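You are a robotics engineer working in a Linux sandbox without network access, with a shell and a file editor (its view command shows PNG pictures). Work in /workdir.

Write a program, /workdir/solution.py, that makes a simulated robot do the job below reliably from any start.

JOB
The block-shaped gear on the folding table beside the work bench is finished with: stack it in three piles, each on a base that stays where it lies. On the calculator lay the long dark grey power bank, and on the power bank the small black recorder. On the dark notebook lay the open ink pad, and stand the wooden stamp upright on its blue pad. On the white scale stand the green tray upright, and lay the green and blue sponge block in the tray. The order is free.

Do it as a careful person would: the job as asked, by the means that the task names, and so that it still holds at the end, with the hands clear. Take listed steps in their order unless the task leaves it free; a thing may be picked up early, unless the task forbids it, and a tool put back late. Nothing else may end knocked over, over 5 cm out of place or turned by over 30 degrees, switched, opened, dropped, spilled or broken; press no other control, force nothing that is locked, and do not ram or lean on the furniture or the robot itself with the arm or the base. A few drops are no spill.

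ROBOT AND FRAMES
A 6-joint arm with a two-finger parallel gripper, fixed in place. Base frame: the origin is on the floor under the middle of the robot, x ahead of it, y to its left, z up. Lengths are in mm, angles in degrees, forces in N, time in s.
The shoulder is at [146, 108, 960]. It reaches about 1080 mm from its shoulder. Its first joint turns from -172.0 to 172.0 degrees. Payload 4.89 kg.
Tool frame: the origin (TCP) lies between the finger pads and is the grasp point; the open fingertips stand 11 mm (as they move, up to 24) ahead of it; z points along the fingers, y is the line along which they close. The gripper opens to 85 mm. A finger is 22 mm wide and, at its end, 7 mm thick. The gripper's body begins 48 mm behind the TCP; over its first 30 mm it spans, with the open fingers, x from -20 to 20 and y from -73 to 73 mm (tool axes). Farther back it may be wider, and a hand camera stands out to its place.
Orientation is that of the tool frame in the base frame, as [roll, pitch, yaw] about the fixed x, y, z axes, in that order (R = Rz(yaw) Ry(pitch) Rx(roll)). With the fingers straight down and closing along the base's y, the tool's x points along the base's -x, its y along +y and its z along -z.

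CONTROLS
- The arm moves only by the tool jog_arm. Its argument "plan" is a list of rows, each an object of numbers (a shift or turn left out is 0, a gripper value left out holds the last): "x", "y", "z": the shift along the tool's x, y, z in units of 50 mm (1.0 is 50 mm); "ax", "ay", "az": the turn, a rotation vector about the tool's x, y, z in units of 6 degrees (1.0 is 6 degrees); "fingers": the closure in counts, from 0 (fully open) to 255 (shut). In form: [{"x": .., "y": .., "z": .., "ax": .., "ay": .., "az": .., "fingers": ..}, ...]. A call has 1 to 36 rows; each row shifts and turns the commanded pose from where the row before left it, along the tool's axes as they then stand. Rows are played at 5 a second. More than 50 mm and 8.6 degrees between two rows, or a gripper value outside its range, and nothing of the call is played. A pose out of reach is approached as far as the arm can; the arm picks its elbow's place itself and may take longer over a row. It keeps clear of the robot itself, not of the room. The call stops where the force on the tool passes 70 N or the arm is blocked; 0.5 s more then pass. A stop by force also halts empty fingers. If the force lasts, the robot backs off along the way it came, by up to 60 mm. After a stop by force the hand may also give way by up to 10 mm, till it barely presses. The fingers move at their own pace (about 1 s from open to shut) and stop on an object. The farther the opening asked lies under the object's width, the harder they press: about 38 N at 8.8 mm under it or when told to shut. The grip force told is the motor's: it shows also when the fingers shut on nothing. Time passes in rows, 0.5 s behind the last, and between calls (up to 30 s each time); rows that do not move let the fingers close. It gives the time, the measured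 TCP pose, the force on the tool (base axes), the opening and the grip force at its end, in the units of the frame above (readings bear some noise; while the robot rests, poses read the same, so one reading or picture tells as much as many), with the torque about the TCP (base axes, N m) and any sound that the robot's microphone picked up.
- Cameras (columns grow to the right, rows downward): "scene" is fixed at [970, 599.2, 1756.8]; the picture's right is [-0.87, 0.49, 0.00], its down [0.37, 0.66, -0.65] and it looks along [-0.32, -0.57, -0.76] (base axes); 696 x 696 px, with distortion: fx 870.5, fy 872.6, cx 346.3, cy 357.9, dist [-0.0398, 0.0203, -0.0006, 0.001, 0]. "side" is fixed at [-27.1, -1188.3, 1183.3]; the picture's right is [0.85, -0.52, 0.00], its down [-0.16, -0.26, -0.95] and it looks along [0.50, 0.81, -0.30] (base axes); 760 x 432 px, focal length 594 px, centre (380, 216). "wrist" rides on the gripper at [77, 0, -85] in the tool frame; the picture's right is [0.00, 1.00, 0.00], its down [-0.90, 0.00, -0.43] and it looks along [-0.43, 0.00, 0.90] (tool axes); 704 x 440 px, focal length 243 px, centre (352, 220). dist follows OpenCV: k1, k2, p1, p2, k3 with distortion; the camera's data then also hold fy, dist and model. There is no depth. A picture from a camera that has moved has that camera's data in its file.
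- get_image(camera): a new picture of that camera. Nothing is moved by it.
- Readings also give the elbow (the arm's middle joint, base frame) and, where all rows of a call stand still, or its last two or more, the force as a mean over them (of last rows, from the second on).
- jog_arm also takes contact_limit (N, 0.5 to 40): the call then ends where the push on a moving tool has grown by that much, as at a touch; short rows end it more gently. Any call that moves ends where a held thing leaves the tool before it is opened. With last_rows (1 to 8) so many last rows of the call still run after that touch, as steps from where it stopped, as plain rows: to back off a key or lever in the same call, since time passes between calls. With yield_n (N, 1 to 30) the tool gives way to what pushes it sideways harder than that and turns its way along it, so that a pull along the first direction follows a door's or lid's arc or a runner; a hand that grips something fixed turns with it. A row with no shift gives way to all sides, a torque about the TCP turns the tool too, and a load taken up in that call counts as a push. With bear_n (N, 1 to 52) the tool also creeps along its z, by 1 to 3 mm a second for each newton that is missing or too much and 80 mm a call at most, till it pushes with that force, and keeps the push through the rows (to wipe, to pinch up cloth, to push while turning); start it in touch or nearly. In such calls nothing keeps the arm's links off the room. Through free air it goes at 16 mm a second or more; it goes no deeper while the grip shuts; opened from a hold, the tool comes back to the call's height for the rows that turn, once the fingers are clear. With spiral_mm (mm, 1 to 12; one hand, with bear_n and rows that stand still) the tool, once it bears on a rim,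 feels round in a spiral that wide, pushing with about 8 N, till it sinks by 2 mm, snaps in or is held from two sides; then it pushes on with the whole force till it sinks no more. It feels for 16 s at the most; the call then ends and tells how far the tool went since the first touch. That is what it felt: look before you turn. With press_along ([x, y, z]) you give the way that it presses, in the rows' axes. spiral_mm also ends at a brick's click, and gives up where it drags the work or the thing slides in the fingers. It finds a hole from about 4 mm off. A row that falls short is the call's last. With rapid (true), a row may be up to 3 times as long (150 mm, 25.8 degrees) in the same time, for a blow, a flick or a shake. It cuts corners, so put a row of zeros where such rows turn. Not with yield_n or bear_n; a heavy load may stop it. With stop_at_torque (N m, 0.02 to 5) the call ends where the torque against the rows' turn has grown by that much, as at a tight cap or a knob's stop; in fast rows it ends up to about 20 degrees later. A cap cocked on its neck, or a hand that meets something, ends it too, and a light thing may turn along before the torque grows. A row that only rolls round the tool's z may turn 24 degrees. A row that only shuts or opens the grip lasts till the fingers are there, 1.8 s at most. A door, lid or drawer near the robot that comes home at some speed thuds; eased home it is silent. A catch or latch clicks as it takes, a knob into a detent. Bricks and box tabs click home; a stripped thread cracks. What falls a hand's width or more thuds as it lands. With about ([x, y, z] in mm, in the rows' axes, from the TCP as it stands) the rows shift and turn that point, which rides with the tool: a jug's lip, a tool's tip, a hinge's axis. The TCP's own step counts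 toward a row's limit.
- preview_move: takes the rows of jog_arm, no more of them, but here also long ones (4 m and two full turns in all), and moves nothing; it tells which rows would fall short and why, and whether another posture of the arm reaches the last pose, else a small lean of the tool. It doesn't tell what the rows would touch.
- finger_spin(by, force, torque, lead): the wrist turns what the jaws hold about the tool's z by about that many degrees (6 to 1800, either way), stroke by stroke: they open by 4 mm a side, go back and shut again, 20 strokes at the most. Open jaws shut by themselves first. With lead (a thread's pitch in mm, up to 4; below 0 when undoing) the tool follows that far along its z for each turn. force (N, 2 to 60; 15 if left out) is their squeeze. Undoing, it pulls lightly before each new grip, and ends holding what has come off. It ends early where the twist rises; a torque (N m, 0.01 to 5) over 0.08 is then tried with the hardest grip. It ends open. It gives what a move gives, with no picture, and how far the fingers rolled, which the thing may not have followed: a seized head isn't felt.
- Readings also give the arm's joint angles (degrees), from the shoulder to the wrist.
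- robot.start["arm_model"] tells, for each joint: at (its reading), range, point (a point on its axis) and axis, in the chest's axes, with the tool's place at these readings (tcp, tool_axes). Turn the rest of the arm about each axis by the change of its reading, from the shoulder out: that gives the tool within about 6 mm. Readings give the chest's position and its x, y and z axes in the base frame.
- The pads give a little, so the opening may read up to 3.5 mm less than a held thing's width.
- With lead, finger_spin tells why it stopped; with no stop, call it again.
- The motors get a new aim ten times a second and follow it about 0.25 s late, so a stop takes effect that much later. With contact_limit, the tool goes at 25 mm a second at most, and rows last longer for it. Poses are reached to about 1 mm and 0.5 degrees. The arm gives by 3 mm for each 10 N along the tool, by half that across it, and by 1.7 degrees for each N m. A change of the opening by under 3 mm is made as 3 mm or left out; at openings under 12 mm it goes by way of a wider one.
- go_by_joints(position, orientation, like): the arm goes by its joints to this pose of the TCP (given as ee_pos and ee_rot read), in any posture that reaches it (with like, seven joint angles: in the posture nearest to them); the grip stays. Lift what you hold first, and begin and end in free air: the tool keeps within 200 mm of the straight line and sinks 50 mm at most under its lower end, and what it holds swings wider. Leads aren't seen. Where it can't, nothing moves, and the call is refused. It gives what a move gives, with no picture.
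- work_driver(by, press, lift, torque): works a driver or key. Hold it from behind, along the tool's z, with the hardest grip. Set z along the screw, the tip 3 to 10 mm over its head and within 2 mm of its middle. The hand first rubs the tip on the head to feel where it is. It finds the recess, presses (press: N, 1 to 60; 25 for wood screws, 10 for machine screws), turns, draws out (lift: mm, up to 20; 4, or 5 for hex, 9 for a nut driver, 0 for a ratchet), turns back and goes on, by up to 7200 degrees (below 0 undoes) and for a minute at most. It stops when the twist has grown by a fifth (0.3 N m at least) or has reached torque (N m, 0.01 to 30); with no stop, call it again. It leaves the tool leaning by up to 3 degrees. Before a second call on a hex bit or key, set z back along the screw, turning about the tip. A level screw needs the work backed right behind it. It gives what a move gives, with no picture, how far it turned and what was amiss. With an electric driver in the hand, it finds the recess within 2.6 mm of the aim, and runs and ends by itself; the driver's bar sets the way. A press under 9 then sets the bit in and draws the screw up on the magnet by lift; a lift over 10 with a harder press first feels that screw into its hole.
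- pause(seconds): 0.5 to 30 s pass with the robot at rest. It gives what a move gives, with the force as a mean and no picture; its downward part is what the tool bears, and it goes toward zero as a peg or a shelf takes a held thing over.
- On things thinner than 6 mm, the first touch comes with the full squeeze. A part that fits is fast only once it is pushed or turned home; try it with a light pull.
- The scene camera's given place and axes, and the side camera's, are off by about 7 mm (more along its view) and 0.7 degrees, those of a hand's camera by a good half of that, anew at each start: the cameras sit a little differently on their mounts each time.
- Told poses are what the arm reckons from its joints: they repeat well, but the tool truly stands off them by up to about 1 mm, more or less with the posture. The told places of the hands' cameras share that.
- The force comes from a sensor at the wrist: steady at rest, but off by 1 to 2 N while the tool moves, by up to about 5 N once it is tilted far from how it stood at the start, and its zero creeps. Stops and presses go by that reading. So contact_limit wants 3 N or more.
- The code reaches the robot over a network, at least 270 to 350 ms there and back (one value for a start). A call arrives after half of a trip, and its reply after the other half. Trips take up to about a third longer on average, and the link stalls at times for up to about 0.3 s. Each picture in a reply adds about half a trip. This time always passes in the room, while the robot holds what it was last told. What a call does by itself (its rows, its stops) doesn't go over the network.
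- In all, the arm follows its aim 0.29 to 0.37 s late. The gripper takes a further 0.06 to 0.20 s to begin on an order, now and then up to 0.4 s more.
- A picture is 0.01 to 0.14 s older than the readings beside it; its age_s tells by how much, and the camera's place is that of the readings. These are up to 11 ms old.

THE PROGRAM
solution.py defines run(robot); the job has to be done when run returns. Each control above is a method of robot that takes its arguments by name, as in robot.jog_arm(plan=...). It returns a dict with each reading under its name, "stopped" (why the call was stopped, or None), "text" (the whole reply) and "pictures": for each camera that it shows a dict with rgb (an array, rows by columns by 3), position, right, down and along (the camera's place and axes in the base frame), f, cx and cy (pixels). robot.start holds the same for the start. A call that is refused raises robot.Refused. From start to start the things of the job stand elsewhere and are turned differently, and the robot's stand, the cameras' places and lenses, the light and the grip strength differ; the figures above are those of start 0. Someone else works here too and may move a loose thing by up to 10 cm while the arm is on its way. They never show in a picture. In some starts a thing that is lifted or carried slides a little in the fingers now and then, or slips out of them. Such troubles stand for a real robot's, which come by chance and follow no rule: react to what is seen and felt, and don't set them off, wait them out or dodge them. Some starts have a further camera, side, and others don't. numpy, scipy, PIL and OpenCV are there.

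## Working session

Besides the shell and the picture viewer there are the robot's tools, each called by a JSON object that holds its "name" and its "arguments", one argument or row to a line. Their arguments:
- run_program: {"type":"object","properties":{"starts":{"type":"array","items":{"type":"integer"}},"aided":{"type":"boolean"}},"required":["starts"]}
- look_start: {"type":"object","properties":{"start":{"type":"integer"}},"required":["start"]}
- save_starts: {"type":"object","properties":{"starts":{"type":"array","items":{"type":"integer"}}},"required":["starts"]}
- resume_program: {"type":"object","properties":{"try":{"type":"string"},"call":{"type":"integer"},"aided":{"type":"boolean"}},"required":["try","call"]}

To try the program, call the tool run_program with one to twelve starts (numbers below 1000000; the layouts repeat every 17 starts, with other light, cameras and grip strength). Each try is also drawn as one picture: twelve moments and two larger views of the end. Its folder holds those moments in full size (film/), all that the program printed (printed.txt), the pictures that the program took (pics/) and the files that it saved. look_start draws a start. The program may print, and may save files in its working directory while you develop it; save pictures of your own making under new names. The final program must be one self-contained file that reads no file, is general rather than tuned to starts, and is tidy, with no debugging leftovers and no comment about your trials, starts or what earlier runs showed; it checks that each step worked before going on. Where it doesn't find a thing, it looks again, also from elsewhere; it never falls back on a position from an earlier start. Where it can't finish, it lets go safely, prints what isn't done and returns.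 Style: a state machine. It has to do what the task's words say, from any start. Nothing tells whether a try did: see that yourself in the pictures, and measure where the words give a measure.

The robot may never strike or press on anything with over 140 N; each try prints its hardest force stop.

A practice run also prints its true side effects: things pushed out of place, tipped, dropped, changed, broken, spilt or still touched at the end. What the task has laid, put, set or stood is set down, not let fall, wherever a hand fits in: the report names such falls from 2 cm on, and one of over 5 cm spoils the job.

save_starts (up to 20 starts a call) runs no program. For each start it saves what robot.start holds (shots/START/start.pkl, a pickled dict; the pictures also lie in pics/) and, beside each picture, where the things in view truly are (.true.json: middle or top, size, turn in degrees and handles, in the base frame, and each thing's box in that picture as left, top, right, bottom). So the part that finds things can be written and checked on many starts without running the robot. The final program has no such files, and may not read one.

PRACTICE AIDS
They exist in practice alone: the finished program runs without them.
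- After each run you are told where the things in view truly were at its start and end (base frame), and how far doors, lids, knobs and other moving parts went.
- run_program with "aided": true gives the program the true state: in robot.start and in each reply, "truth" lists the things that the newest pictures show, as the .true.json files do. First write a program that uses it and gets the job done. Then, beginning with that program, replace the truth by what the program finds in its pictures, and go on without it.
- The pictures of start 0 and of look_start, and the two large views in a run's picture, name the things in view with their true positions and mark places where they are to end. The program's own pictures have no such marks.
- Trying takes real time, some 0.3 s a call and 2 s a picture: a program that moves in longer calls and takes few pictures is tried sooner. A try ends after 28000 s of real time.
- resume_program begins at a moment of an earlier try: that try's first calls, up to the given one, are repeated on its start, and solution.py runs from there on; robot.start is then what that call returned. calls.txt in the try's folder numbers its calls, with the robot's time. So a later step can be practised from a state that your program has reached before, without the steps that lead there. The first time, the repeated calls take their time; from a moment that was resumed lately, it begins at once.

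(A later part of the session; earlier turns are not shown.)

{"name": "run_program", "arguments": {
  "starts": [41,42,43,44,45,46,47,48,49,50,51,52],
  "aided": true
}}

```text
start 41: the program ran to its end; ended at 288 s after 135 calls; force stops 0; side effects: none; picture: runs/018_start41/film.png
truly, at the start (base frame, mm): power bank middle [571.0, -23.0, 714.0], turned 14.0 degrees; calculator middle [740.0, -100.0, 710.0], turned 0.0 degrees; small recorder middle [600.0, -180.0, 715.0], turned -90.0 degrees; ink pad middle [686.0, -487.0, 708.0], turned 174.0 degrees; notebook middle [958.0, 106.0, 706.0], turned -91.0 degrees; rubber stamp middle [529.0, 178.0, 734.0], turned -118.0 degrees; ink pad top [690.0, -451.0, 714.0], turned 174.0 degrees; green parts tray middle [750.0, -300.0, 717.0], turned -90.0 degrees; kitchen scale pan top [750.0, 138.0, 718.0], turned 0.0 degrees; sponge middle [635.0, -283.0, 716.0]; pass tray top [750.0, -300.0, 704.0], turned -90.0 degrees; power bank key middle [581.0, 40.0, 728.0], slid to -0.0 (shut 0.0, open 2.0); kitchen scale middle [750.0, 120.0, 709.0], turned 0.0 degrees; kitchen scale tare button middle [805.0, 34.0, 719.0], slid to -0.0 (shut 0.0, open 2.0)
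truly, at the end (base frame, mm): power bank middle [741.0, -103.0, 730.0], turned 1.0 degrees; calculator middle [740.0, -100.0, 710.0], turned 0.0 degrees; small recorder middle [742.0, -116.0, 758.0], turned -179.0 degrees; ink pad middle [959.0, 106.0, 721.0], turned -91.0 degrees; notebook middle [958.0, 106.0, 706.0], turned -91.0 degrees; rubber stamp middle [923.0, 106.0, 761.0], turned -92.0 degrees; ink pad top [923.0, 107.0, 727.0], turned -91.0 degrees; green parts tray middle [750.0, 138.0, 735.0], turned -90.0 degrees; kitchen scale pan top [750.0, 138.0, 718.0], turned 0.0 degrees; sponge middle [750.0, 137.0, 738.0]; pass tray top [750.0, 138.0, 722.0], turned -90.0 degrees; power bank key middle [766.0, -44.0, 748.0], slid to -0.0 (shut 0.0, open 2.0); desk fan vanes middle [946.0, -256.0, 965.0], turned to -0.0 degrees (shut 0.0, open 180.0); desk fan middle [939.0, -215.0, 899.0], turned 10.0 degrees; kitchen scale tare button middle [805.0, 34.0, 719.0], slid to -0.0 (shut 0.0, open 2.0); kitchen scale middle [750.0, 120.0, 709.0], turned 0.0 degrees
truly, parts that move: power bank key slides from 0 (shut) to 2 (open) mm: -0 at the start, -0 to -0 on the way, -0 at the end; kitchen scale tare button slides from 0 (shut) to 2 (open) mm: -0 at the start, -0 to -0 on the way, -0 at the end; desk fan vanes turns from 0 (shut) to 180 (open) degrees: -0 at the start, -0 to -0 on the way, -0 at the end; desk fan speed dial turns from 0 (shut) to 120 (open) degrees: 0 at the start, 0 to 0 on the way, 0 at the end
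All three piles are stacked.
END {'power bank': 1, 'recorder': 1, 'sponge': 1, 'ink pad': 1, 'stamp': 1, 'tray': 1} {} [135, 39]

start 42: the program ran to its end; ended at 290 s after 137 calls; force stops 0; side effects: none; picture: runs/018_start42/film.png
truly, at the start (base frame, mm): power bank middle [590.0, -60.0, 714.0], turned 0.0 degrees; calculator middle [740.0, -150.0, 710.0], turned 0.0 degrees; small recorder middle [638.0, -271.0, 715.0], turned 4.0 degrees; ink pad middle [621.0, -574.0, 708.0], turned 107.0 degrees; notebook middle [942.0, 105.0, 706.0], turned -175.0 degrees; rubber stamp middle [555.0, 144.0, 734.0], turned -177.0 degrees; ink pad top [656.0, -564.0, 714.0], turned 107.0 degrees; green parts tray middle [750.0, -350.0, 717.0], turned -90.0 degrees; kitchen scale pan top [750.0, 88.0, 718.0], turned 0.0 degrees; sponge middle [604.0, -400.0, 716.0]; pass tray top [750.0, -350.0, 704.0], turned -90.0 degrees; power bank key middle [615.0, -1.0, 728.0], slid to -0.0 (shut 0.0, open 2.0); kitchen scale middle [750.0, 70.0, 709.0], turned 0.0 degrees
truly, at the end (base frame, mm): power bank middle [741.0, -151.0, 730.0], turned 0.0 degrees; calculator middle [740.0, -150.0, 710.0], turned 0.0 degrees; small recorder middle [741.0, -165.0, 758.0], turned 0.0 degrees; ink pad middle [940.0, 104.0, 721.0], turned -175.0 degrees; notebook middle [942.0, 105.0, 706.0], turned -175.0 degrees; rubber stamp middle [937.0, 139.0, 761.0], turned -175.0 degrees; ink pad top [937.0, 140.0, 727.0], turned -175.0 degrees; green parts tray middle [750.0, 87.0, 735.0], turned -90.0 degrees; kitchen scale pan top [750.0, 88.0, 718.0], turned 0.0 degrees; sponge middle [750.0, 86.0, 738.0]; pass tray top [750.0, 87.0, 722.0], turned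 -90.0 degrees; power bank key middle [766.0, -93.0, 748.0], slid to -0.0 (shut 0.0, open 2.0); desk fan vanes middle [946.0, -306.0, 965.0], turned to -0.0 degrees (shut 0.0, open 180.0); desk fan middle [939.0, -265.0, 899.0], turned 10.0 degrees; kitchen scale tare button middle [805.0, -16.0, 719.0], slid to -0.0 (shut 0.0, open 2.0); kitchen scale middle [750.0, 70.0, 709.0], turned 0.0 degrees
truly, parts that move: power bank key slides from 0 (shut) to 2 (open) mm: -0 at the start, -0 to -0 on the way, -0 at the end; desk fan vanes turns from 0 (shut) to 180 (open) degrees: -0 at the start, -0 to -0 on the way, -0 at the end; desk fan speed dial turns from 0 (shut) to 120 (open) degrees: 0 at the start, 0 to 0 on the way, 0 at the end; kitchen scale tare button slides from 0 (shut) to 2 (open) mm: -0 at the start, -0 to -0 on the way, -0 at the end
All three piles are stacked.
END {'power bank': 1, 'recorder': 1, 'sponge': 1, 'ink pad': 1, 'stamp': 1, 'tray': 1} {} [137, 40]

start 43: the program ran to its end; ended at 303 s after 135 calls; force stops 0; side effects: none; picture: runs/018_start43/film.png
truly, at the start (base frame, mm): power bank middle [540.0, -60.0, 714.0], turned 0.0 degrees; calculator middle [690.0, -150.0, 710.0], turned 0.0 degrees; small recorder middle [540.0, -210.0, 715.0], turned 141.0 degrees; ink pad middle [589.0, -572.0, 708.0], turned 58.0 degrees; notebook middle [900.0, 50.0, 706.0], turned -90.0 degrees; rubber stamp middle [479.0, 150.0, 734.0], turned -78.0 degrees; ink pad top [620.0, -591.0, 714.0], turned 58.0 degrees; green parts tray middle [700.0, -350.0, 717.0], turned -90.0 degrees; kitchen scale pan top [700.0, 88.0, 718.0], turned 0.0 degrees; sponge middle [550.0, -328.0, 716.0]; pass tray top [700.0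, -350.0, 704.0], turned -90.0 degrees; desk fan vanes middle [896.0, -306.0, 965.0], turned to -0.0 degrees (shut 0.0, open 180.0); power bank key middle [565.0, -1.0, 728.0], slid to -0.0 (shut 0.0, open 2.0); desk fan middle [889.0, -265.0, 899.0], turned 10.0 degrees; kitchen scale tare button middle [755.0, -16.0, 719.0], slid to -0.0 (shut 0.0, open 2.0); kitchen scale middle [700.0, 70.0, 709.0], turned 0.0 degrees
truly, at the end (base frame, mm): power bank middle [690.0, -151.0, 730.0], turned 0.0 degrees; calculator middle [690.0, -150.0, 710.0], turned 0.0 degrees; small recorder middle [690.0, -164.0, 758.0], turned 180.0 degrees; ink pad middle [903.0, 46.0, 721.0], turned -180.0 degrees; notebook middle [900.0, 50.0, 706.0], turned -90.0 degrees; rubber stamp middle [904.0, 83.0, 761.0], turned 2.0 degrees; ink pad top [902.0, 82.0, 727.0], turned -180.0 degrees; green parts tray middle [702.0, 89.0, 735.0], turned -90.0 degrees; kitchen scale pan top [700.0, 88.0, 718.0], turned 0.0 degrees; sponge middle [702.0, 89.0, 738.0]; pass tray top [702.0, 89.0, 722.0], turned -90.0 degrees; power bank key middle [715.0, -93.0, 748.0], slid to -0.0 (shut 0.0, open 2.0); desk fan vanes middle [896.0, -306.0, 965.0], turned to -0.0 degrees (shut 0.0, open 180.0); desk fan middle [889.0, -265.0, 899.0], turned 10.0 degrees; kitchen scale tare button middle [755.0, -16.0, 719.0], slid to -0.0 (shut 0.0, open 2.0); kitchen scale middle [700.0, 70.0, 709.0], turned 0.0 degrees
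truly, parts that move: desk fan vanes turns from 0 (shut) to 180 (open) degrees: -0 at the start, -0 to -0 on the way, -0 at the end; power bank key slides from 0 (shut) to 2 (open) mm: -0 at the start, -0 to -0 on the way, -0 at the end; kitchen scale tare button slides from 0 (shut) to 2 (open) mm: -0 at the start, -0 to -0 on the way, -0 at the end; desk fan speed dial turns from 0 (shut) to 120 (open) degrees: 0 at the start, 0 to 0 on the way, 0 at the end
All three piles are stacked.
END {'power bank': 1, 'recorder': 1, 'sponge': 1, 'ink pad': 1, 'stamp': 1, 'tray': 1} {} [135, 39]

start 44: the program ran to its end; ended at 296 s after 140 calls; force stops 0; side effects: none; picture: runs/018_start44/film.png
truly, at the start (base frame, mm): power bank middle [540.0, -10.0, 714.0], turned 0.0 degrees; calculator middle [657.0, -138.0, 710.0], turned 176.0 degrees; small recorder middle [537.0, -202.0, 715.0], turned 154.0 degrees; ink pad middle [626.0, -593.0, 708.0], turned -92.0 degrees; notebook middle [910.0, 179.0, 706.0], turned 0.0 degrees; rubber stamp middle [483.0, 220.0, 734.0], turned 85.0 degrees; ink pad top [590.0, -592.0, 714.0], turned -92.0 degrees; green parts tray middle [700.0, -300.0, 717.0], turned -90.0 degrees; kitchen scale pan top [700.0, 138.0, 718.0], turned 0.0 degrees; sponge middle [585.0, -326.0, 716.0]; pass tray top [700.0, -300.0, 704.0], turned -90.0 degrees
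truly, at the end (base frame, mm): power bank middle [656.0, -138.0, 730.0], turned -4.0 degrees; calculator middle [657.0, -138.0, 710.0], turned 176.0 degrees; small recorder middle [655.0, -150.0, 760.0], turned 176.0 degrees; ink pad middle [912.0, 179.0, 721.0], turned 1.0 degrees; notebook middle [910.0, 179.0, 706.0], turned 0.0 degrees; rubber stamp middle [913.0, 141.0, 761.0], turned 1.0 degrees; ink pad top [912.0, 143.0, 727.0], turned 1.0 degrees; green parts tray middle [701.0, 137.0, 735.0], turned -90.0 degrees; kitchen scale pan top [700.0, 138.0, 718.0], turned 0.0 degrees; sponge middle [701.0, 136.0, 738.0]; pass tray top [701.0, 137.0, 722.0], turned -90.0 degrees; power bank key middle [685.0, -80.0, 741.0], slid to -0.0 (shut 0.0, open 2.0); desk fan vanes middle [896.0, -256.0, 965.0], turned to -0.0 degrees (shut 0.0, open 180.0); desk fan middle [889.0, -215.0, 899.0], turned 10.0 degrees; kitchen scale tare button middle [755.0, 34.0, 719.0], slid to -0.0 (shut 0.0, open 2.0); desk fan speed dial middle [901.0, -284.0, 747.0], turned to 0.0 degrees (shut 0.0, open 120.0)
truly, parts that move: desk fan vanes turns from 0 (shut) to 180 (open) degrees: -0 at the start, -0 to -0 on the way, -0 at the end; desk fan speed dial turns from 0 (shut) to 120 (open) degrees: 0 at the start, 0 to 0 on the way, 0 at the end; power bank key slides from 0 (shut) to 2 (open) mm: -0 at the start, -0 to -0 on the way, -0 at the end; kitchen scale tare button slides from 0 (shut) to 2 (open) mm: -0 at the start, -0 to -0 on the way, -0 at the end
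All three piles are stacked.
END {'power bank': 1, 'recorder': 1, 'sponge': 1, 'ink pad': 1, 'stamp': 1, 'tray': 1} {} [140, 41]

start 45: the program ran to its end; ended at 378 s after 167 calls; force stops 0; side effects: none; picture: runs/018_start45/film.png
truly, at the start (base frame, mm): power bank middle [657.0, 23.0, 714.0], turned 3.0 degrees; calculator middle [790.0, -50.0, 710.0], turned 0.0 degrees; small recorder middle [625.0, -129.0, 715.0], turned 178.0 degrees; ink pad middle [718.0, -518.0, 708.0], turned -2.0 degrees; notebook middle [1000.0, 150.0, 706.0], turned -90.0 degrees; rubber stamp middle [627.0, 250.0, 734.0], turned 92.0 degrees; ink pad top [716.0, -554.0, 714.0], turned -2.0 degrees; green parts tray middle [800.0, -250.0, 717.0], turned -90.0 degrees; kitchen scale pan top [800.0, 188.0, 718.0], turned 0.0 degrees; sponge middle [648.0, -319.0, 716.0]; pass tray top [800.0, -250.0, 704.0], turned -90.0 degrees
truly, at the end (base frame, mm): power bank middle [791.0, -52.0, 730.0], turned 0.0 degrees; calculator middle [790.0, -50.0, 710.0], turned 0.0 degrees; small recorder middle [791.0, -66.0, 758.0], turned 180.0 degrees; ink pad middle [974.0, 145.0, 721.0], turned -90.0 degrees; notebook middle [1000.0, 150.0, 706.0], turned -90.0 degrees; rubber stamp middle [937.0, 143.0, 761.0], turned 91.0 degrees; ink pad top [938.0, 145.0, 727.0], turned -90.0 degrees; green parts tray middle [800.0, 189.0, 735.0], turned -90.0 degrees; kitchen scale pan top [800.0, 188.0, 718.0], turned 0.0 degrees; sponge middle [800.0, 189.0, 738.0]; pass tray top [800.0, 189.0, 722.0], turned -90.0 degrees; power bank key middle [816.0, 6.0, 748.0], slid to -0.0 (shut 0.0, open 2.0); desk fan vanes middle [996.0, -206.0, 965.0], turned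 to 0.0 degrees (shut 0.0, open 180.0); desk fan middle [989.0, -165.0, 899.0], turned 10.0 degrees; kitchen scale tare button middle [855.0, 84.0, 719.0], slid to -0.0 (shut 0.0, open 2.0); desk fan speed dial middle [1001.0, -234.0, 747.0], turned to 0.0 degrees (shut 0.0, open 120.0)
truly, parts that move: desk fan vanes turns from 0 (shut) to 180 (open) degrees: -0 at the start, -0 to -0 on the way, 0 at the end; desk fan speed dial turns from 0 (shut) to 120 (open) degrees: 0 at the start, 0 to 0 on the way, 0 at the end; power bank key slides from 0 (shut) to 2 (open) mm: -0 at the start, -0 to -0 on the way, -0 at the end; kitchen scale tare button slides from 0 (shut) to 2 (open) mm: -0 at the start, -0 to -0 on the way, -0 at the end
All three piles are stacked.
END {'power bank': 2, 'recorder': 1, 'sponge': 1, 'ink pad': 2, 'stamp': 1, 'tray': 1} {} [167, 47]

start 46: the program ran to its end; ended at 291 s after 134 calls; force stops 0; side effects: none; picture: runs/018_start46/film.png
truly, at the start (base frame, mm): power bank middle [590.0, -10.0, 714.0], turned 0.0 degrees; calculator middle [740.0, -100.0, 710.0], turned 0.0 degrees; small recorder middle [605.0, -213.0, 715.0], turned -60.0 degrees; ink pad middle [667.0, -584.0, 708.0], turned -172.0 degrees; notebook middle [950.0, 100.0, 706.0], turned -90.0 degrees; rubber stamp middle [591.0, 134.0, 734.0], turned 56.0 degrees; ink pad top [662.0, -548.0, 714.0], turned -172.0 degrees; green parts tray middle [750.0, -300.0, 717.0], turned -90.0 degrees; kitchen scale pan top [750.0, 138.0, 718.0], turned 0.0 degrees; sponge middle [605.0, -355.0, 716.0]; pass tray top [750.0, -300.0, 704.0], turned -90.0 degrees; power bank key middle [615.0, 49.0, 728.0], slid to -0.0 (shut 0.0, open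 2.0); kitchen scale middle [750.0, 120.0, 709.0], turned 0.0 degrees; kitchen scale tare button middle [805.0, 34.0, 719.0], slid to -0.0 (shut 0.0, open 2.0)
truly, at the end (base frame, mm): power bank middle [741.0, -101.0, 730.0], turned 0.0 degrees; calculator middle [740.0, -100.0, 710.0], turned 0.0 degrees; small recorder middle [741.0, -116.0, 758.0], turned 0.0 degrees; ink pad middle [951.0, 98.0, 721.0], turned -91.0 degrees; notebook middle [950.0, 100.0, 706.0], turned -90.0 degrees; rubber stamp middle [914.0, 99.0, 761.0], turned 91.0 degrees; ink pad top [915.0, 99.0, 727.0], turned -91.0 degrees; green parts tray middle [751.0, 138.0, 735.0], turned -90.0 degrees; kitchen scale pan top [750.0, 138.0, 718.0], turned 0.0 degrees; sponge middle [751.0, 140.0, 738.0]; pass tray top [751.0, 138.0, 722.0], turned -90.0 degrees; power bank key middle [766.0, -43.0, 748.0], slid to -0.0 (shut 0.0, open 2.0); desk fan vanes middle [946.0, -256.0, 965.0], turned to -0.0 degrees (shut 0.0, open 180.0); desk fan middle [939.0, -215.0, 899.0], turned 10.0 degrees; kitchen scale tare button middle [805.0, 34.0, 719.0], slid to -0.0 (shut 0.0, open 2.0); kitchen scale middle [750.0, 120.0, 709.0], turned 0.0 degrees
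truly, parts that move: power bank key slides from 0 (shut) to 2 (open) mm: -0 at the start, -0 to -0 on the way, -0 at the end; kitchen scale tare button slides from 0 (shut) to 2 (open) mm: -0 at the start, -0 to -0 on the way, -0 at the end; desk fan vanes turns from 0 (shut) to 180 (open) degrees: -0 at the start, -0 to -0 on the way, -0 at the end; desk fan speed dial turns from 0 (shut) to 120 (open) degrees: 0 at the start, 0 to 0 on the way, 0 at the end
All three piles are stacked.
END {'power bank': 1, 'recorder': 1, 'sponge': 1, 'ink pad': 1, 'stamp': 1, 'tray': 1} {} [134, 38]

start 47: the program ran to its end; ended at 297 s after 135 calls; force stops 0; side effects: none; picture: runs/018_start47/film.png
truly, at the start (base frame, mm): power bank middle [626.0, 1.0, 714.0], turned -87.0 degrees; calculator middle [790.0, -50.0, 710.0], turned 0.0 degrees; small recorder middle [650.0, -130.0, 715.0], turned -90.0 degrees; ink pad middle [729.0, -489.0, 708.0], turned -88.0 degrees; notebook middle [1000.0, 150.0, 706.0], turned -90.0 degrees; rubber stamp middle [567.0, 225.0, 734.0], turned 130.0 degrees; ink pad top [693.0, -490.0, 714.0], turned -88.0 degrees; green parts tray middle [800.0, -250.0, 717.0], turned -90.0 degrees; kitchen scale pan top [800.0, 188.0, 718.0], turned 0.0 degrees; sponge middle [635.0, -218.0, 716.0]; pass tray top [800.0, -250.0, 704.0], turned -90.0 degrees; kitchen scale middle [800.0, 170.0, 709.0], turned 0.0 degrees
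truly, at the end (base frame, mm): power bank middle [790.0, -52.0, 730.0], turned 180.0 degrees; calculator middle [790.0, -50.0, 710.0], turned 0.0 degrees; small recorder middle [790.0, -42.0, 760.0], turned 179.0 degrees; ink pad middle [974.0, 147.0, 721.0], turned -90.0 degrees; notebook middle [1000.0, 150.0, 706.0], turned -90.0 degrees; rubber stamp middle [939.0, 146.0, 761.0], turned 90.0 degrees; ink pad top [938.0, 147.0, 727.0], turned -90.0 degrees; green parts tray middle [802.0, 187.0, 735.0], turned -90.0 degrees; kitchen scale pan top [800.0, 188.0, 718.0], turned 0.0 degrees; sponge middle [801.0, 187.0, 738.0]; pass tray top [802.0, 187.0, 722.0], turned -90.0 degrees; power bank key middle [764.0, -112.0, 741.0], slid to -0.0 (shut 0.0, open 2.0); desk fan vanes middle [996.0, -206.0, 965.0], turned to -0.0 degrees (shut 0.0, open 180.0); desk fan middle [989.0, -165.0, 899.0], turned 10.0 degrees; kitchen scale tare button middle [855.0, 84.0, 719.0], slid to -0.0 (shut 0.0, open 2.0); desk fan speed dial middle [1001.0, -234.0, 747.0], turned to 0.0 degrees (shut 0.0, open 120.0)
truly, parts that move: desk fan vanes turns from 0 (shut) to 180 (open) degrees: -0 at the start, -0 to -0 on the way, -0 at the end; desk fan speed dial turns from 0 (shut) to 120 (open) degrees: 0 at the start, 0 to 0 on the way, 0 at the end; power bank key slides from 0 (shut) to 2 (open) mm: -0 at the start, -0 to -0 on the way, -0 at the end; kitchen scale tare button slides from 0 (shut) to 2 (open) mm: -0 at the start, -0 to -0 on the way, -0 at the end
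All three piles are stacked.
END {'power bank': 1, 'recorder': 1, 'sponge': 1, 'ink pad': 1, 'stamp': 1, 'tray': 1} {} [135, 39]

start 48: the program ran to its end; ended at 291 s after 132 calls; force stops 0; side effects: none; picture: runs/018_start48/film.png
truly, at the start (base frame, mm): power bank middle [590.0, -60.0, 714.0], turned 0.0 degrees; calculator middle [740.0, -150.0, 710.0], turned 0.0 degrees; small recorder middle [574.0, -220.0, 715.0], turned -92.0 degrees; ink pad middle [628.0, -532.0, 708.0], turned -169.0 degrees; notebook middle [950.0, 50.0, 706.0], turned -90.0 degrees; rubber stamp middle [529.0, 97.0, 734.0], turned 166.0 degrees; ink pad top [621.0, -497.0, 714.0], turned -169.0 degrees; green parts tray middle [750.0, -350.0, 717.0], turned -90.0 degrees; kitchen scale pan top [750.0, 88.0, 718.0], turned 0.0 degrees; sponge middle [589.0, -331.0, 716.0]; pass tray top [750.0, -350.0, 704.0], turned -90.0 degrees; power bank key middle [615.0, -1.0, 728.0], slid to -0.0 (shut 0.0, open 2.0); desk fan vanes middle [946.0, -306.0, 965.0], turned to -0.0 degrees (shut 0.0, open 180.0); kitchen scale middle [750.0, 70.0, 709.0], turned 0.0 degrees; desk fan middle [939.0, -265.0, 899.0], turned 10.0 degrees; folding table middle [799.0, -301.0, 350.0], turned -84.0 degrees
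truly, at the end (base frame, mm): power bank middle [741.0, -152.0, 730.0], turned 0.0 degrees; calculator middle [740.0, -150.0, 710.0], turned 0.0 degrees; small recorder middle [742.0, -165.0, 758.0], turned -180.0 degrees; ink pad middle [952.0, 46.0, 721.0], turned -90.0 degrees; notebook middle [950.0, 50.0, 706.0], turned -90.0 degrees; rubber stamp middle [915.0, 48.0, 761.0], turned 88.0 degrees; ink pad top [916.0, 47.0, 727.0], turned -90.0 degrees; green parts tray middle [750.0, 88.0, 735.0], turned -90.0 degrees; kitchen scale pan top [750.0, 88.0, 718.0], turned 0.0 degrees; sponge middle [750.0, 89.0, 738.0]; pass tray top [750.0, 88.0, 722.0], turned -90.0 degrees; power bank key middle [766.0, -93.0, 748.0], slid to -0.0 (shut 0.0, open 2.0); desk fan vanes middle [946.0, -306.0, 965.0], turned to -0.0 degrees (shut 0.0, open 180.0); desk fan middle [939.0, -265.0, 899.0], turned 10.0 degrees; kitchen scale tare button middle [805.0, -16.0, 719.0], slid to -0.0 (shut 0.0, open 2.0); desk fan speed dial middle [951.0, -334.0, 747.0], turned to 0.0 degrees (shut 0.0, open 120.0)
truly, parts that move: power bank key slides from 0 (shut) to 2 (open) mm: -0 at the start, -0 to -0 on the way, -0 at the end; desk fan vanes turns from 0 (shut) to 180 (open) degrees: -0 at the start, -0 to -0 on the way, -0 at the end; desk fan speed dial turns from 0 (shut) to 120 (open) degrees: 0 at the start, 0 to 0 on the way, 0 at the end; kitchen scale tare button slides from 0 (shut) to 2 (open) mm: -0 at the start, -0 to -0 on the way, -0 at the end
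All three piles are stacked.
END {'power bank': 1, 'recorder': 1, 'sponge': 1, 'ink pad': 1, 'stamp': 1, 'tray': 1} {} [132, 38]

start 49: the program ran to its end; ended at 303 s after 132 calls; force stops 0; side effects: none; picture: runs/018_start49/film.png
truly, at the start (base frame, mm): power bank middle [590.0, 40.0, 714.0], turned 0.0 degrees; calculator middle [740.0, -50.0, 710.0], turned 0.0 degrees; small recorder middle [623.0, -128.0, 715.0], turned -2.0 degrees; ink pad middle [696.0, -473.0, 708.0], turned 178.0 degrees; notebook middle [959.0, 116.0, 706.0], turned -162.0 degrees; rubber stamp middle [510.0, 255.0, 734.0], turned -159.0 degrees; ink pad top [697.0, -437.0, 714.0], turned 178.0 degrees; green parts tray middle [750.0, -250.0, 717.0], turned -90.0 degrees; kitchen scale pan top [750.0, 188.0, 718.0], turned 0.0 degrees; sponge middle [642.0, -260.0, 716.0]; pass tray top [750.0, -250.0, 704.0], turned -90.0 degrees; power bank key middle [615.0, 99.0, 728.0], slid to -0.0 (shut 0.0, open 2.0)
truly, at the end (base frame, mm): power bank middle [741.0, -51.0, 730.0], turned 0.0 degrees; calculator middle [740.0, -50.0, 710.0], turned 0.0 degrees; small recorder middle [742.0, -65.0, 758.0], turned 0.0 degrees; ink pad middle [938.0, 123.0, 721.0], turned -162.0 degrees; notebook middle [959.0, 116.0, 706.0], turned -162.0 degrees; rubber stamp middle [927.0, 157.0, 761.0], turned -162.0 degrees; ink pad top [927.0, 157.0, 727.0], turned -162.0 degrees; green parts tray middle [752.0, 188.0, 735.0], turned -90.0 degrees; kitchen scale pan top [750.0, 188.0, 718.0], turned 0.0 degrees; sponge middle [752.0, 190.0, 738.0]; pass tray top [752.0, 188.0, 722.0], turned -90.0 degrees; power bank key middle [766.0, 7.0, 748.0], slid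 to -0.0 (shut 0.0, open 2.0); desk fan vanes middle [946.0, -206.0, 965.0], turned to -0.0 degrees (shut 0.0, open 180.0); desk fan middle [939.0, -165.0, 899.0], turned 10.0 degrees; kitchen scale tare button middle [805.0, 84.0, 719.0], slid to -0.0 (shut 0.0, open 2.0); desk fan speed dial middle [951.0, -234.0, 747.0], turned to 0.0 degrees (shut 0.0, open 120.0)
truly, parts that move: power bank key slides from 0 (shut) to 2 (open) mm: -0 at the start, -0 to -0 on the way, -0 at the end; desk fan vanes turns from 0 (shut) to 180 (open) degrees: -0 at the start, -0 to -0 on the way, -0 at the end; desk fan speed dial turns from 0 (shut) to 120 (open) degrees: 0 at the start, 0 to 0 on the way, 0 at the end; kitchen scale tare button slides from 0 (shut) to 2 (open) mm: -0 at the start, -0 to -0 on the way, -0 at the end
All three piles are stacked.
END {'power bank': 1, 'recorder': 1, 'sponge': 1, 'ink pad': 1, 'stamp': 1, 'tray': 1} {} [132, 37]

start 50: the program ran to its end; ended at 288 s after 135 calls; force stops 0; side effects: none; picture: runs/018_start50/film.png
truly, at the start (base frame, mm): power bank middle [566.0, -34.0, 714.0], turned -173.0 degrees; calculator middle [740.0, -100.0, 710.0], turned 0.0 degrees; small recorder middle [603.0, -194.0, 715.0], turned 24.0 degrees; ink pad middle [634.0, -533.0, 708.0], turned 63.0 degrees; notebook middle [950.0, 100.0, 706.0], turned -90.0 degrees; rubber stamp middle [587.0, 233.0, 734.0], turned 106.0 degrees; ink pad top [666.0, -550.0, 714.0], turned 63.0 degrees; green parts tray middle [750.0, -300.0, 717.0], turned -90.0 degrees; kitchen scale pan top [750.0, 138.0, 718.0], turned 0.0 degrees; sponge middle [629.0, -347.0, 716.0]; pass tray top [750.0, -300.0, 704.0], turned -90.0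 degrees; kitchen scale middle [750.0, 120.0, 709.0], turned 0.0 degrees; power bank key middle [549.0, -96.0, 728.0], slid to -0.0 (shut 0.0, open 2.0); kitchen scale tare button middle [805.0, 34.0, 719.0], slid to -0.0 (shut 0.0, open 2.0)
truly, at the end (base frame, mm): power bank middle [740.0, -99.0, 730.0], turned -180.0 degrees; calculator middle [740.0, -100.0, 710.0], turned 0.0 degrees; small recorder middle [739.0, -88.0, 760.0], turned 1.0 degrees; ink pad middle [951.0, 96.0, 721.0], turned -90.0 degrees; notebook middle [950.0, 100.0, 706.0], turned -90.0 degrees; rubber stamp middle [915.0, 96.0, 761.0], turned 89.0 degrees; ink pad top [915.0, 96.0, 727.0], turned -90.0 degrees; green parts tray middle [751.0, 139.0, 735.0], turned -90.0 degrees; kitchen scale pan top [750.0, 138.0, 718.0], turned 0.0 degrees; sponge middle [751.0, 139.0, 738.0]; pass tray top [751.0, 139.0, 722.0], turned -90.0 degrees; power bank key middle [715.0, -159.0, 741.0], slid to -0.0 (shut 0.0, open 2.0); desk fan vanes middle [946.0, -256.0, 965.0], turned to -0.0 degrees (shut 0.0, open 180.0); desk fan middle [939.0, -215.0, 899.0], turned 10.0 degrees; kitchen scale tare button middle [805.0, 34.0, 719.0], slid to -0.0 (shut 0.0, open 2.0); kitchen scale middle [750.0, 120.0, 709.0], turned 0.0 degrees
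truly, parts that move: power bank key slides from 0 (shut) to 2 (open) mm: -0 at the start, -0 to -0 on the way, -0 at the end; kitchen scale tare button slides from 0 (shut) to 2 (open) mm: -0 at the start, -0 to -0 on the way, -0 at the end; desk fan vanes turns from 0 (shut) to 180 (open) degrees: -0 at the start, -0 to -0 on the way, -0 at the end; desk fan speed dial turns from 0 (shut) to 120 (open) degrees: 0 at the start, 0 to 0 on the way, 0 at the end
All three piles are stacked.
END {'power bank': 1, 'recorder': 1, 'sponge': 1, 'ink pad': 1, 'stamp': 1, 'tray': 1} {} [135, 39]

start 51: the program ran to its end; ended at 324 s after 141 calls; force stops 0; side effects: none; picture: runs/018_start51/film.png
truly, at the start (base frame, mm): power bank middle [540.0, -10.0, 714.0], turned 0.0 degrees; calculator middle [690.0, -100.0, 710.0], turned 0.0 degrees; small recorder middle [549.0, -155.0, 715.0], turned 0.0 degrees; ink pad middle [585.0, -530.0, 708.0], turned 66.0 degrees; notebook middle [900.0, 100.0, 706.0], turned -90.0 degrees; rubber stamp middle [546.0, 172.0, 734.0], turned -17.0 degrees; ink pad top [618.0, -545.0, 714.0], turned 66.0 degrees; green parts tray middle [700.0, -300.0, 717.0], turned -90.0 degrees; kitchen scale pan top [700.0, 138.0, 718.0], turned 0.0 degrees; sponge middle [570.0, -368.0, 716.0]; pass tray top [700.0, -300.0, 704.0], turned -90.0 degrees; power bank key middle [565.0, 49.0, 728.0], slid to -0.0 (shut 0.0, open 2.0); kitchen scale middle [700.0, 120.0, 709.0], turned 0.0 degrees; kitchen scale tare button middle [755.0, 34.0, 719.0], slid to -0.0 (shut 0.0, open 2.0)
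truly, at the end (base frame, mm): power bank middle [692.0, -100.0, 730.0], turned 1.0 degrees; calculator middle [690.0, -100.0, 710.0], turned 0.0 degrees; small recorder middle [692.0, -113.0, 758.0], turned 1.0 degrees; ink pad middle [902.0, 96.0, 721.0], turned -180.0 degrees; notebook middle [900.0, 100.0, 706.0], turned -90.0 degrees; rubber stamp middle [903.0, 135.0, 761.0], turned 1.0 degrees; ink pad top [901.0, 132.0, 727.0], turned -180.0 degrees; green parts tray middle [700.0, 140.0, 735.0], turned -89.0 degrees; kitchen scale pan top [700.0, 138.0, 718.0], turned 0.0 degrees; sponge middle [700.0, 138.0, 738.0]; pass tray top [700.0, 140.0, 722.0], turned -89.0 degrees; power bank key middle [716.0, -41.0, 748.0], slid to -0.0 (shut 0.0, open 2.0); desk fan vanes middle [896.0, -256.0, 965.0], turned to -0.0 degrees (shut 0.0, open 180.0); desk fan middle [889.0, -215.0, 899.0], turned 10.0 degrees; kitchen scale tare button middle [755.0, 34.0, 719.0], slid to -0.0 (shut 0.0, open 2.0); kitchen scale middle [700.0, 120.0, 709.0], turned 0.0 degrees
truly, parts that move: power bank key slides from 0 (shut) to 2 (open) mm: -0 at the start, -0 to -0 on the way, -0 at the end; kitchen scale tare button slides from 0 (shut) to 2 (open) mm: -0 at the start, -0 to -0 on the way, -0 at the end; desk fan vanes turns from 0 (shut) to 180 (open) degrees: -0 at the start, -0 to -0 on the way, -0 at the end; desk fan speed dial turns from 0 (shut) to 120 (open) degrees: 0 at the start, 0 to 0 on the way, 0 at the end
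All three piles are stacked.
END {'power bank': 1, 'recorder': 1, 'sponge': 1, 'ink pad': 1, 'stamp': 1, 'tray': 1} {} [141, 42]

start 52: the program ran to its end; ended at 324 s after 147 calls; force stops 0; side effects: none; picture: runs/018_start52/film.png
truly, at the start (base frame, mm): power bank middle [590.0, 40.0, 714.0], turned 0.0 degrees; calculator middle [740.0, -50.0, 710.0], turned 0.0 degrees; small recorder middle [624.0, -123.0, 715.0], turned 134.0 degrees; ink pad middle [658.0, -415.0, 708.0], turned 94.0 degrees; notebook middle [932.0, 122.0, 706.0], turned 180.0 degrees; rubber stamp middle [523.0, 185.0, 734.0], turned 171.0 degrees; ink pad top [694.0, -412.0, 714.0], turned 94.0 degrees; green parts tray middle [750.0, -250.0, 717.0], turned -90.0 degrees; kitchen scale pan top [750.0, 188.0, 718.0], turned 0.0 degrees; sponge middle [589.0, -241.0, 716.0]; pass tray top [750.0, -250.0, 704.0], turned -90.0 degrees; power bank key middle [615.0, 99.0, 728.0], slid to -0.0 (shut 0.0, open 2.0); kitchen scale middle [750.0, 170.0, 709.0], turned 0.0 degrees; kitchen scale tare button middle [805.0, 84.0, 719.0], slid to -0.0 (shut 0.0, open 2.0)
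truly, at the end (base frame, mm): power bank middle [739.0, -52.0, 730.0], turned 0.0 degrees; calculator middle [740.0, -50.0, 710.0], turned 0.0 degrees; small recorder middle [740.0, -63.0, 758.0], turned -1.0 degrees; ink pad middle [916.0, 139.0, 721.0], turned 180.0 degrees; notebook middle [932.0, 122.0, 706.0], turned 180.0 degrees; rubber stamp middle [920.0, 176.0, 761.0], turned -179.0 degrees; ink pad top [916.0, 175.0, 727.0], turned 180.0 degrees; green parts tray middle [750.0, 190.0, 735.0], turned -90.0 degrees; kitchen scale pan top [750.0, 188.0, 718.0], turned 0.0 degrees; sponge middle [750.0, 189.0, 738.0]; pass tray top [750.0, 190.0, 722.0], turned -90.0 degrees; power bank key middle [764.0, 6.0, 748.0], slid to -0.0 (shut 0.0, open 2.0); desk fan vanes middle [946.0, -206.0, 965.0], turned to -0.0 degrees (shut 0.0, open 180.0); desk fan middle [939.0, -165.0, 899.0], turned 10.0 degrees; kitchen scale tare button middle [805.0, 84.0, 719.0], slid to -0.0 (shut 0.0, open 2.0); desk fan speed dial middle [951.0, -234.0, 747.0], turned to 0.0 degrees (shut 0.0, open 120.0)
truly, parts that move: power bank key slides from 0 (shut) to 2 (open) mm: -0 at the start, -0 to -0 on the way, -0 at the end; kitchen scale tare button slides from 0 (shut) to 2 (open) mm: -0 at the start, -0 to -0 on the way, -0 at the end; desk fan vanes turns from 0 (shut) to 180 (open) degrees: -0 at the start, -0 to -0 on the way, -0 at the end; desk fan speed dial turns from 0 (shut) to 120 (open) degrees: 0 at the start, 0 to 0 on the way, 0 at the end
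All three piles are stacked.
END {'power bank': 1, 'recorder': 1, 'sponge': 2, 'ink pad': 1, 'stamp': 1, 'tray': 1} {} [147, 44]
```

```bash
cd /workdir; ls; ls runs | tail -20; cat dev/build.sh; wc -l dev/p*.py; dev/ev2.sh runs/018_start45 runs/018_start52
```

```text
dev
pics
runs
shots
solution.py
start0
013_start37
014_start34
014_start38
014_start39
014_start40
015_start38
016_start38
017_start38
018_start41
018_start42
018_start43
018_start44
018_start45
018_start46
018_start47
018_start48
018_start49
018_start50
018_start51
018_start52
#!/bin/bash
# build.sh [dev|final] [extra hook files]
cd /workdir; cat dev/p[0-9]_*.py > dev/sol.py
if [ "$1" = dev ]; then shift; cat dev/sol.py dev/hooks.py "$@" > solution.py; fi
if [ "$1" = final ]; then cp dev/sol.py solution.py; fi
awk 'length>100{print "long line " FNR}' dev/sol.py
  118 dev/p1_geometry.py
  203 dev/p2_shapes.py
  274 dev/p3_vision.py
  266 dev/p4_world.py
  104 dev/p5_arm.py
  234 dev/p6_plan.py
  285 dev/p7_machine.py
 1484 total
== runs/018_start45
[CARRY power] slip [748.0, -17.5, 768.7]
  p9 power bank True 2 0.69 at [675, 14, 700.0] tilt 0 err [-0.5, 0.2, -0.0] yaw 0.2 tt 0
[CARRY ink] slip [653.2, -433.0, 744.3]
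  p28 ink pad True 2 0.77 at [685, -436, 700.0] tilt 0 err [0.2, 0.9, 0.5] yaw -0.4 tt 0
== runs/018_start52
  p41 sponge True 2 0.63 at [750, 191, 722.0] tilt 0 err [-0.3, 2.2, -0.5] yaw nan tt None
```

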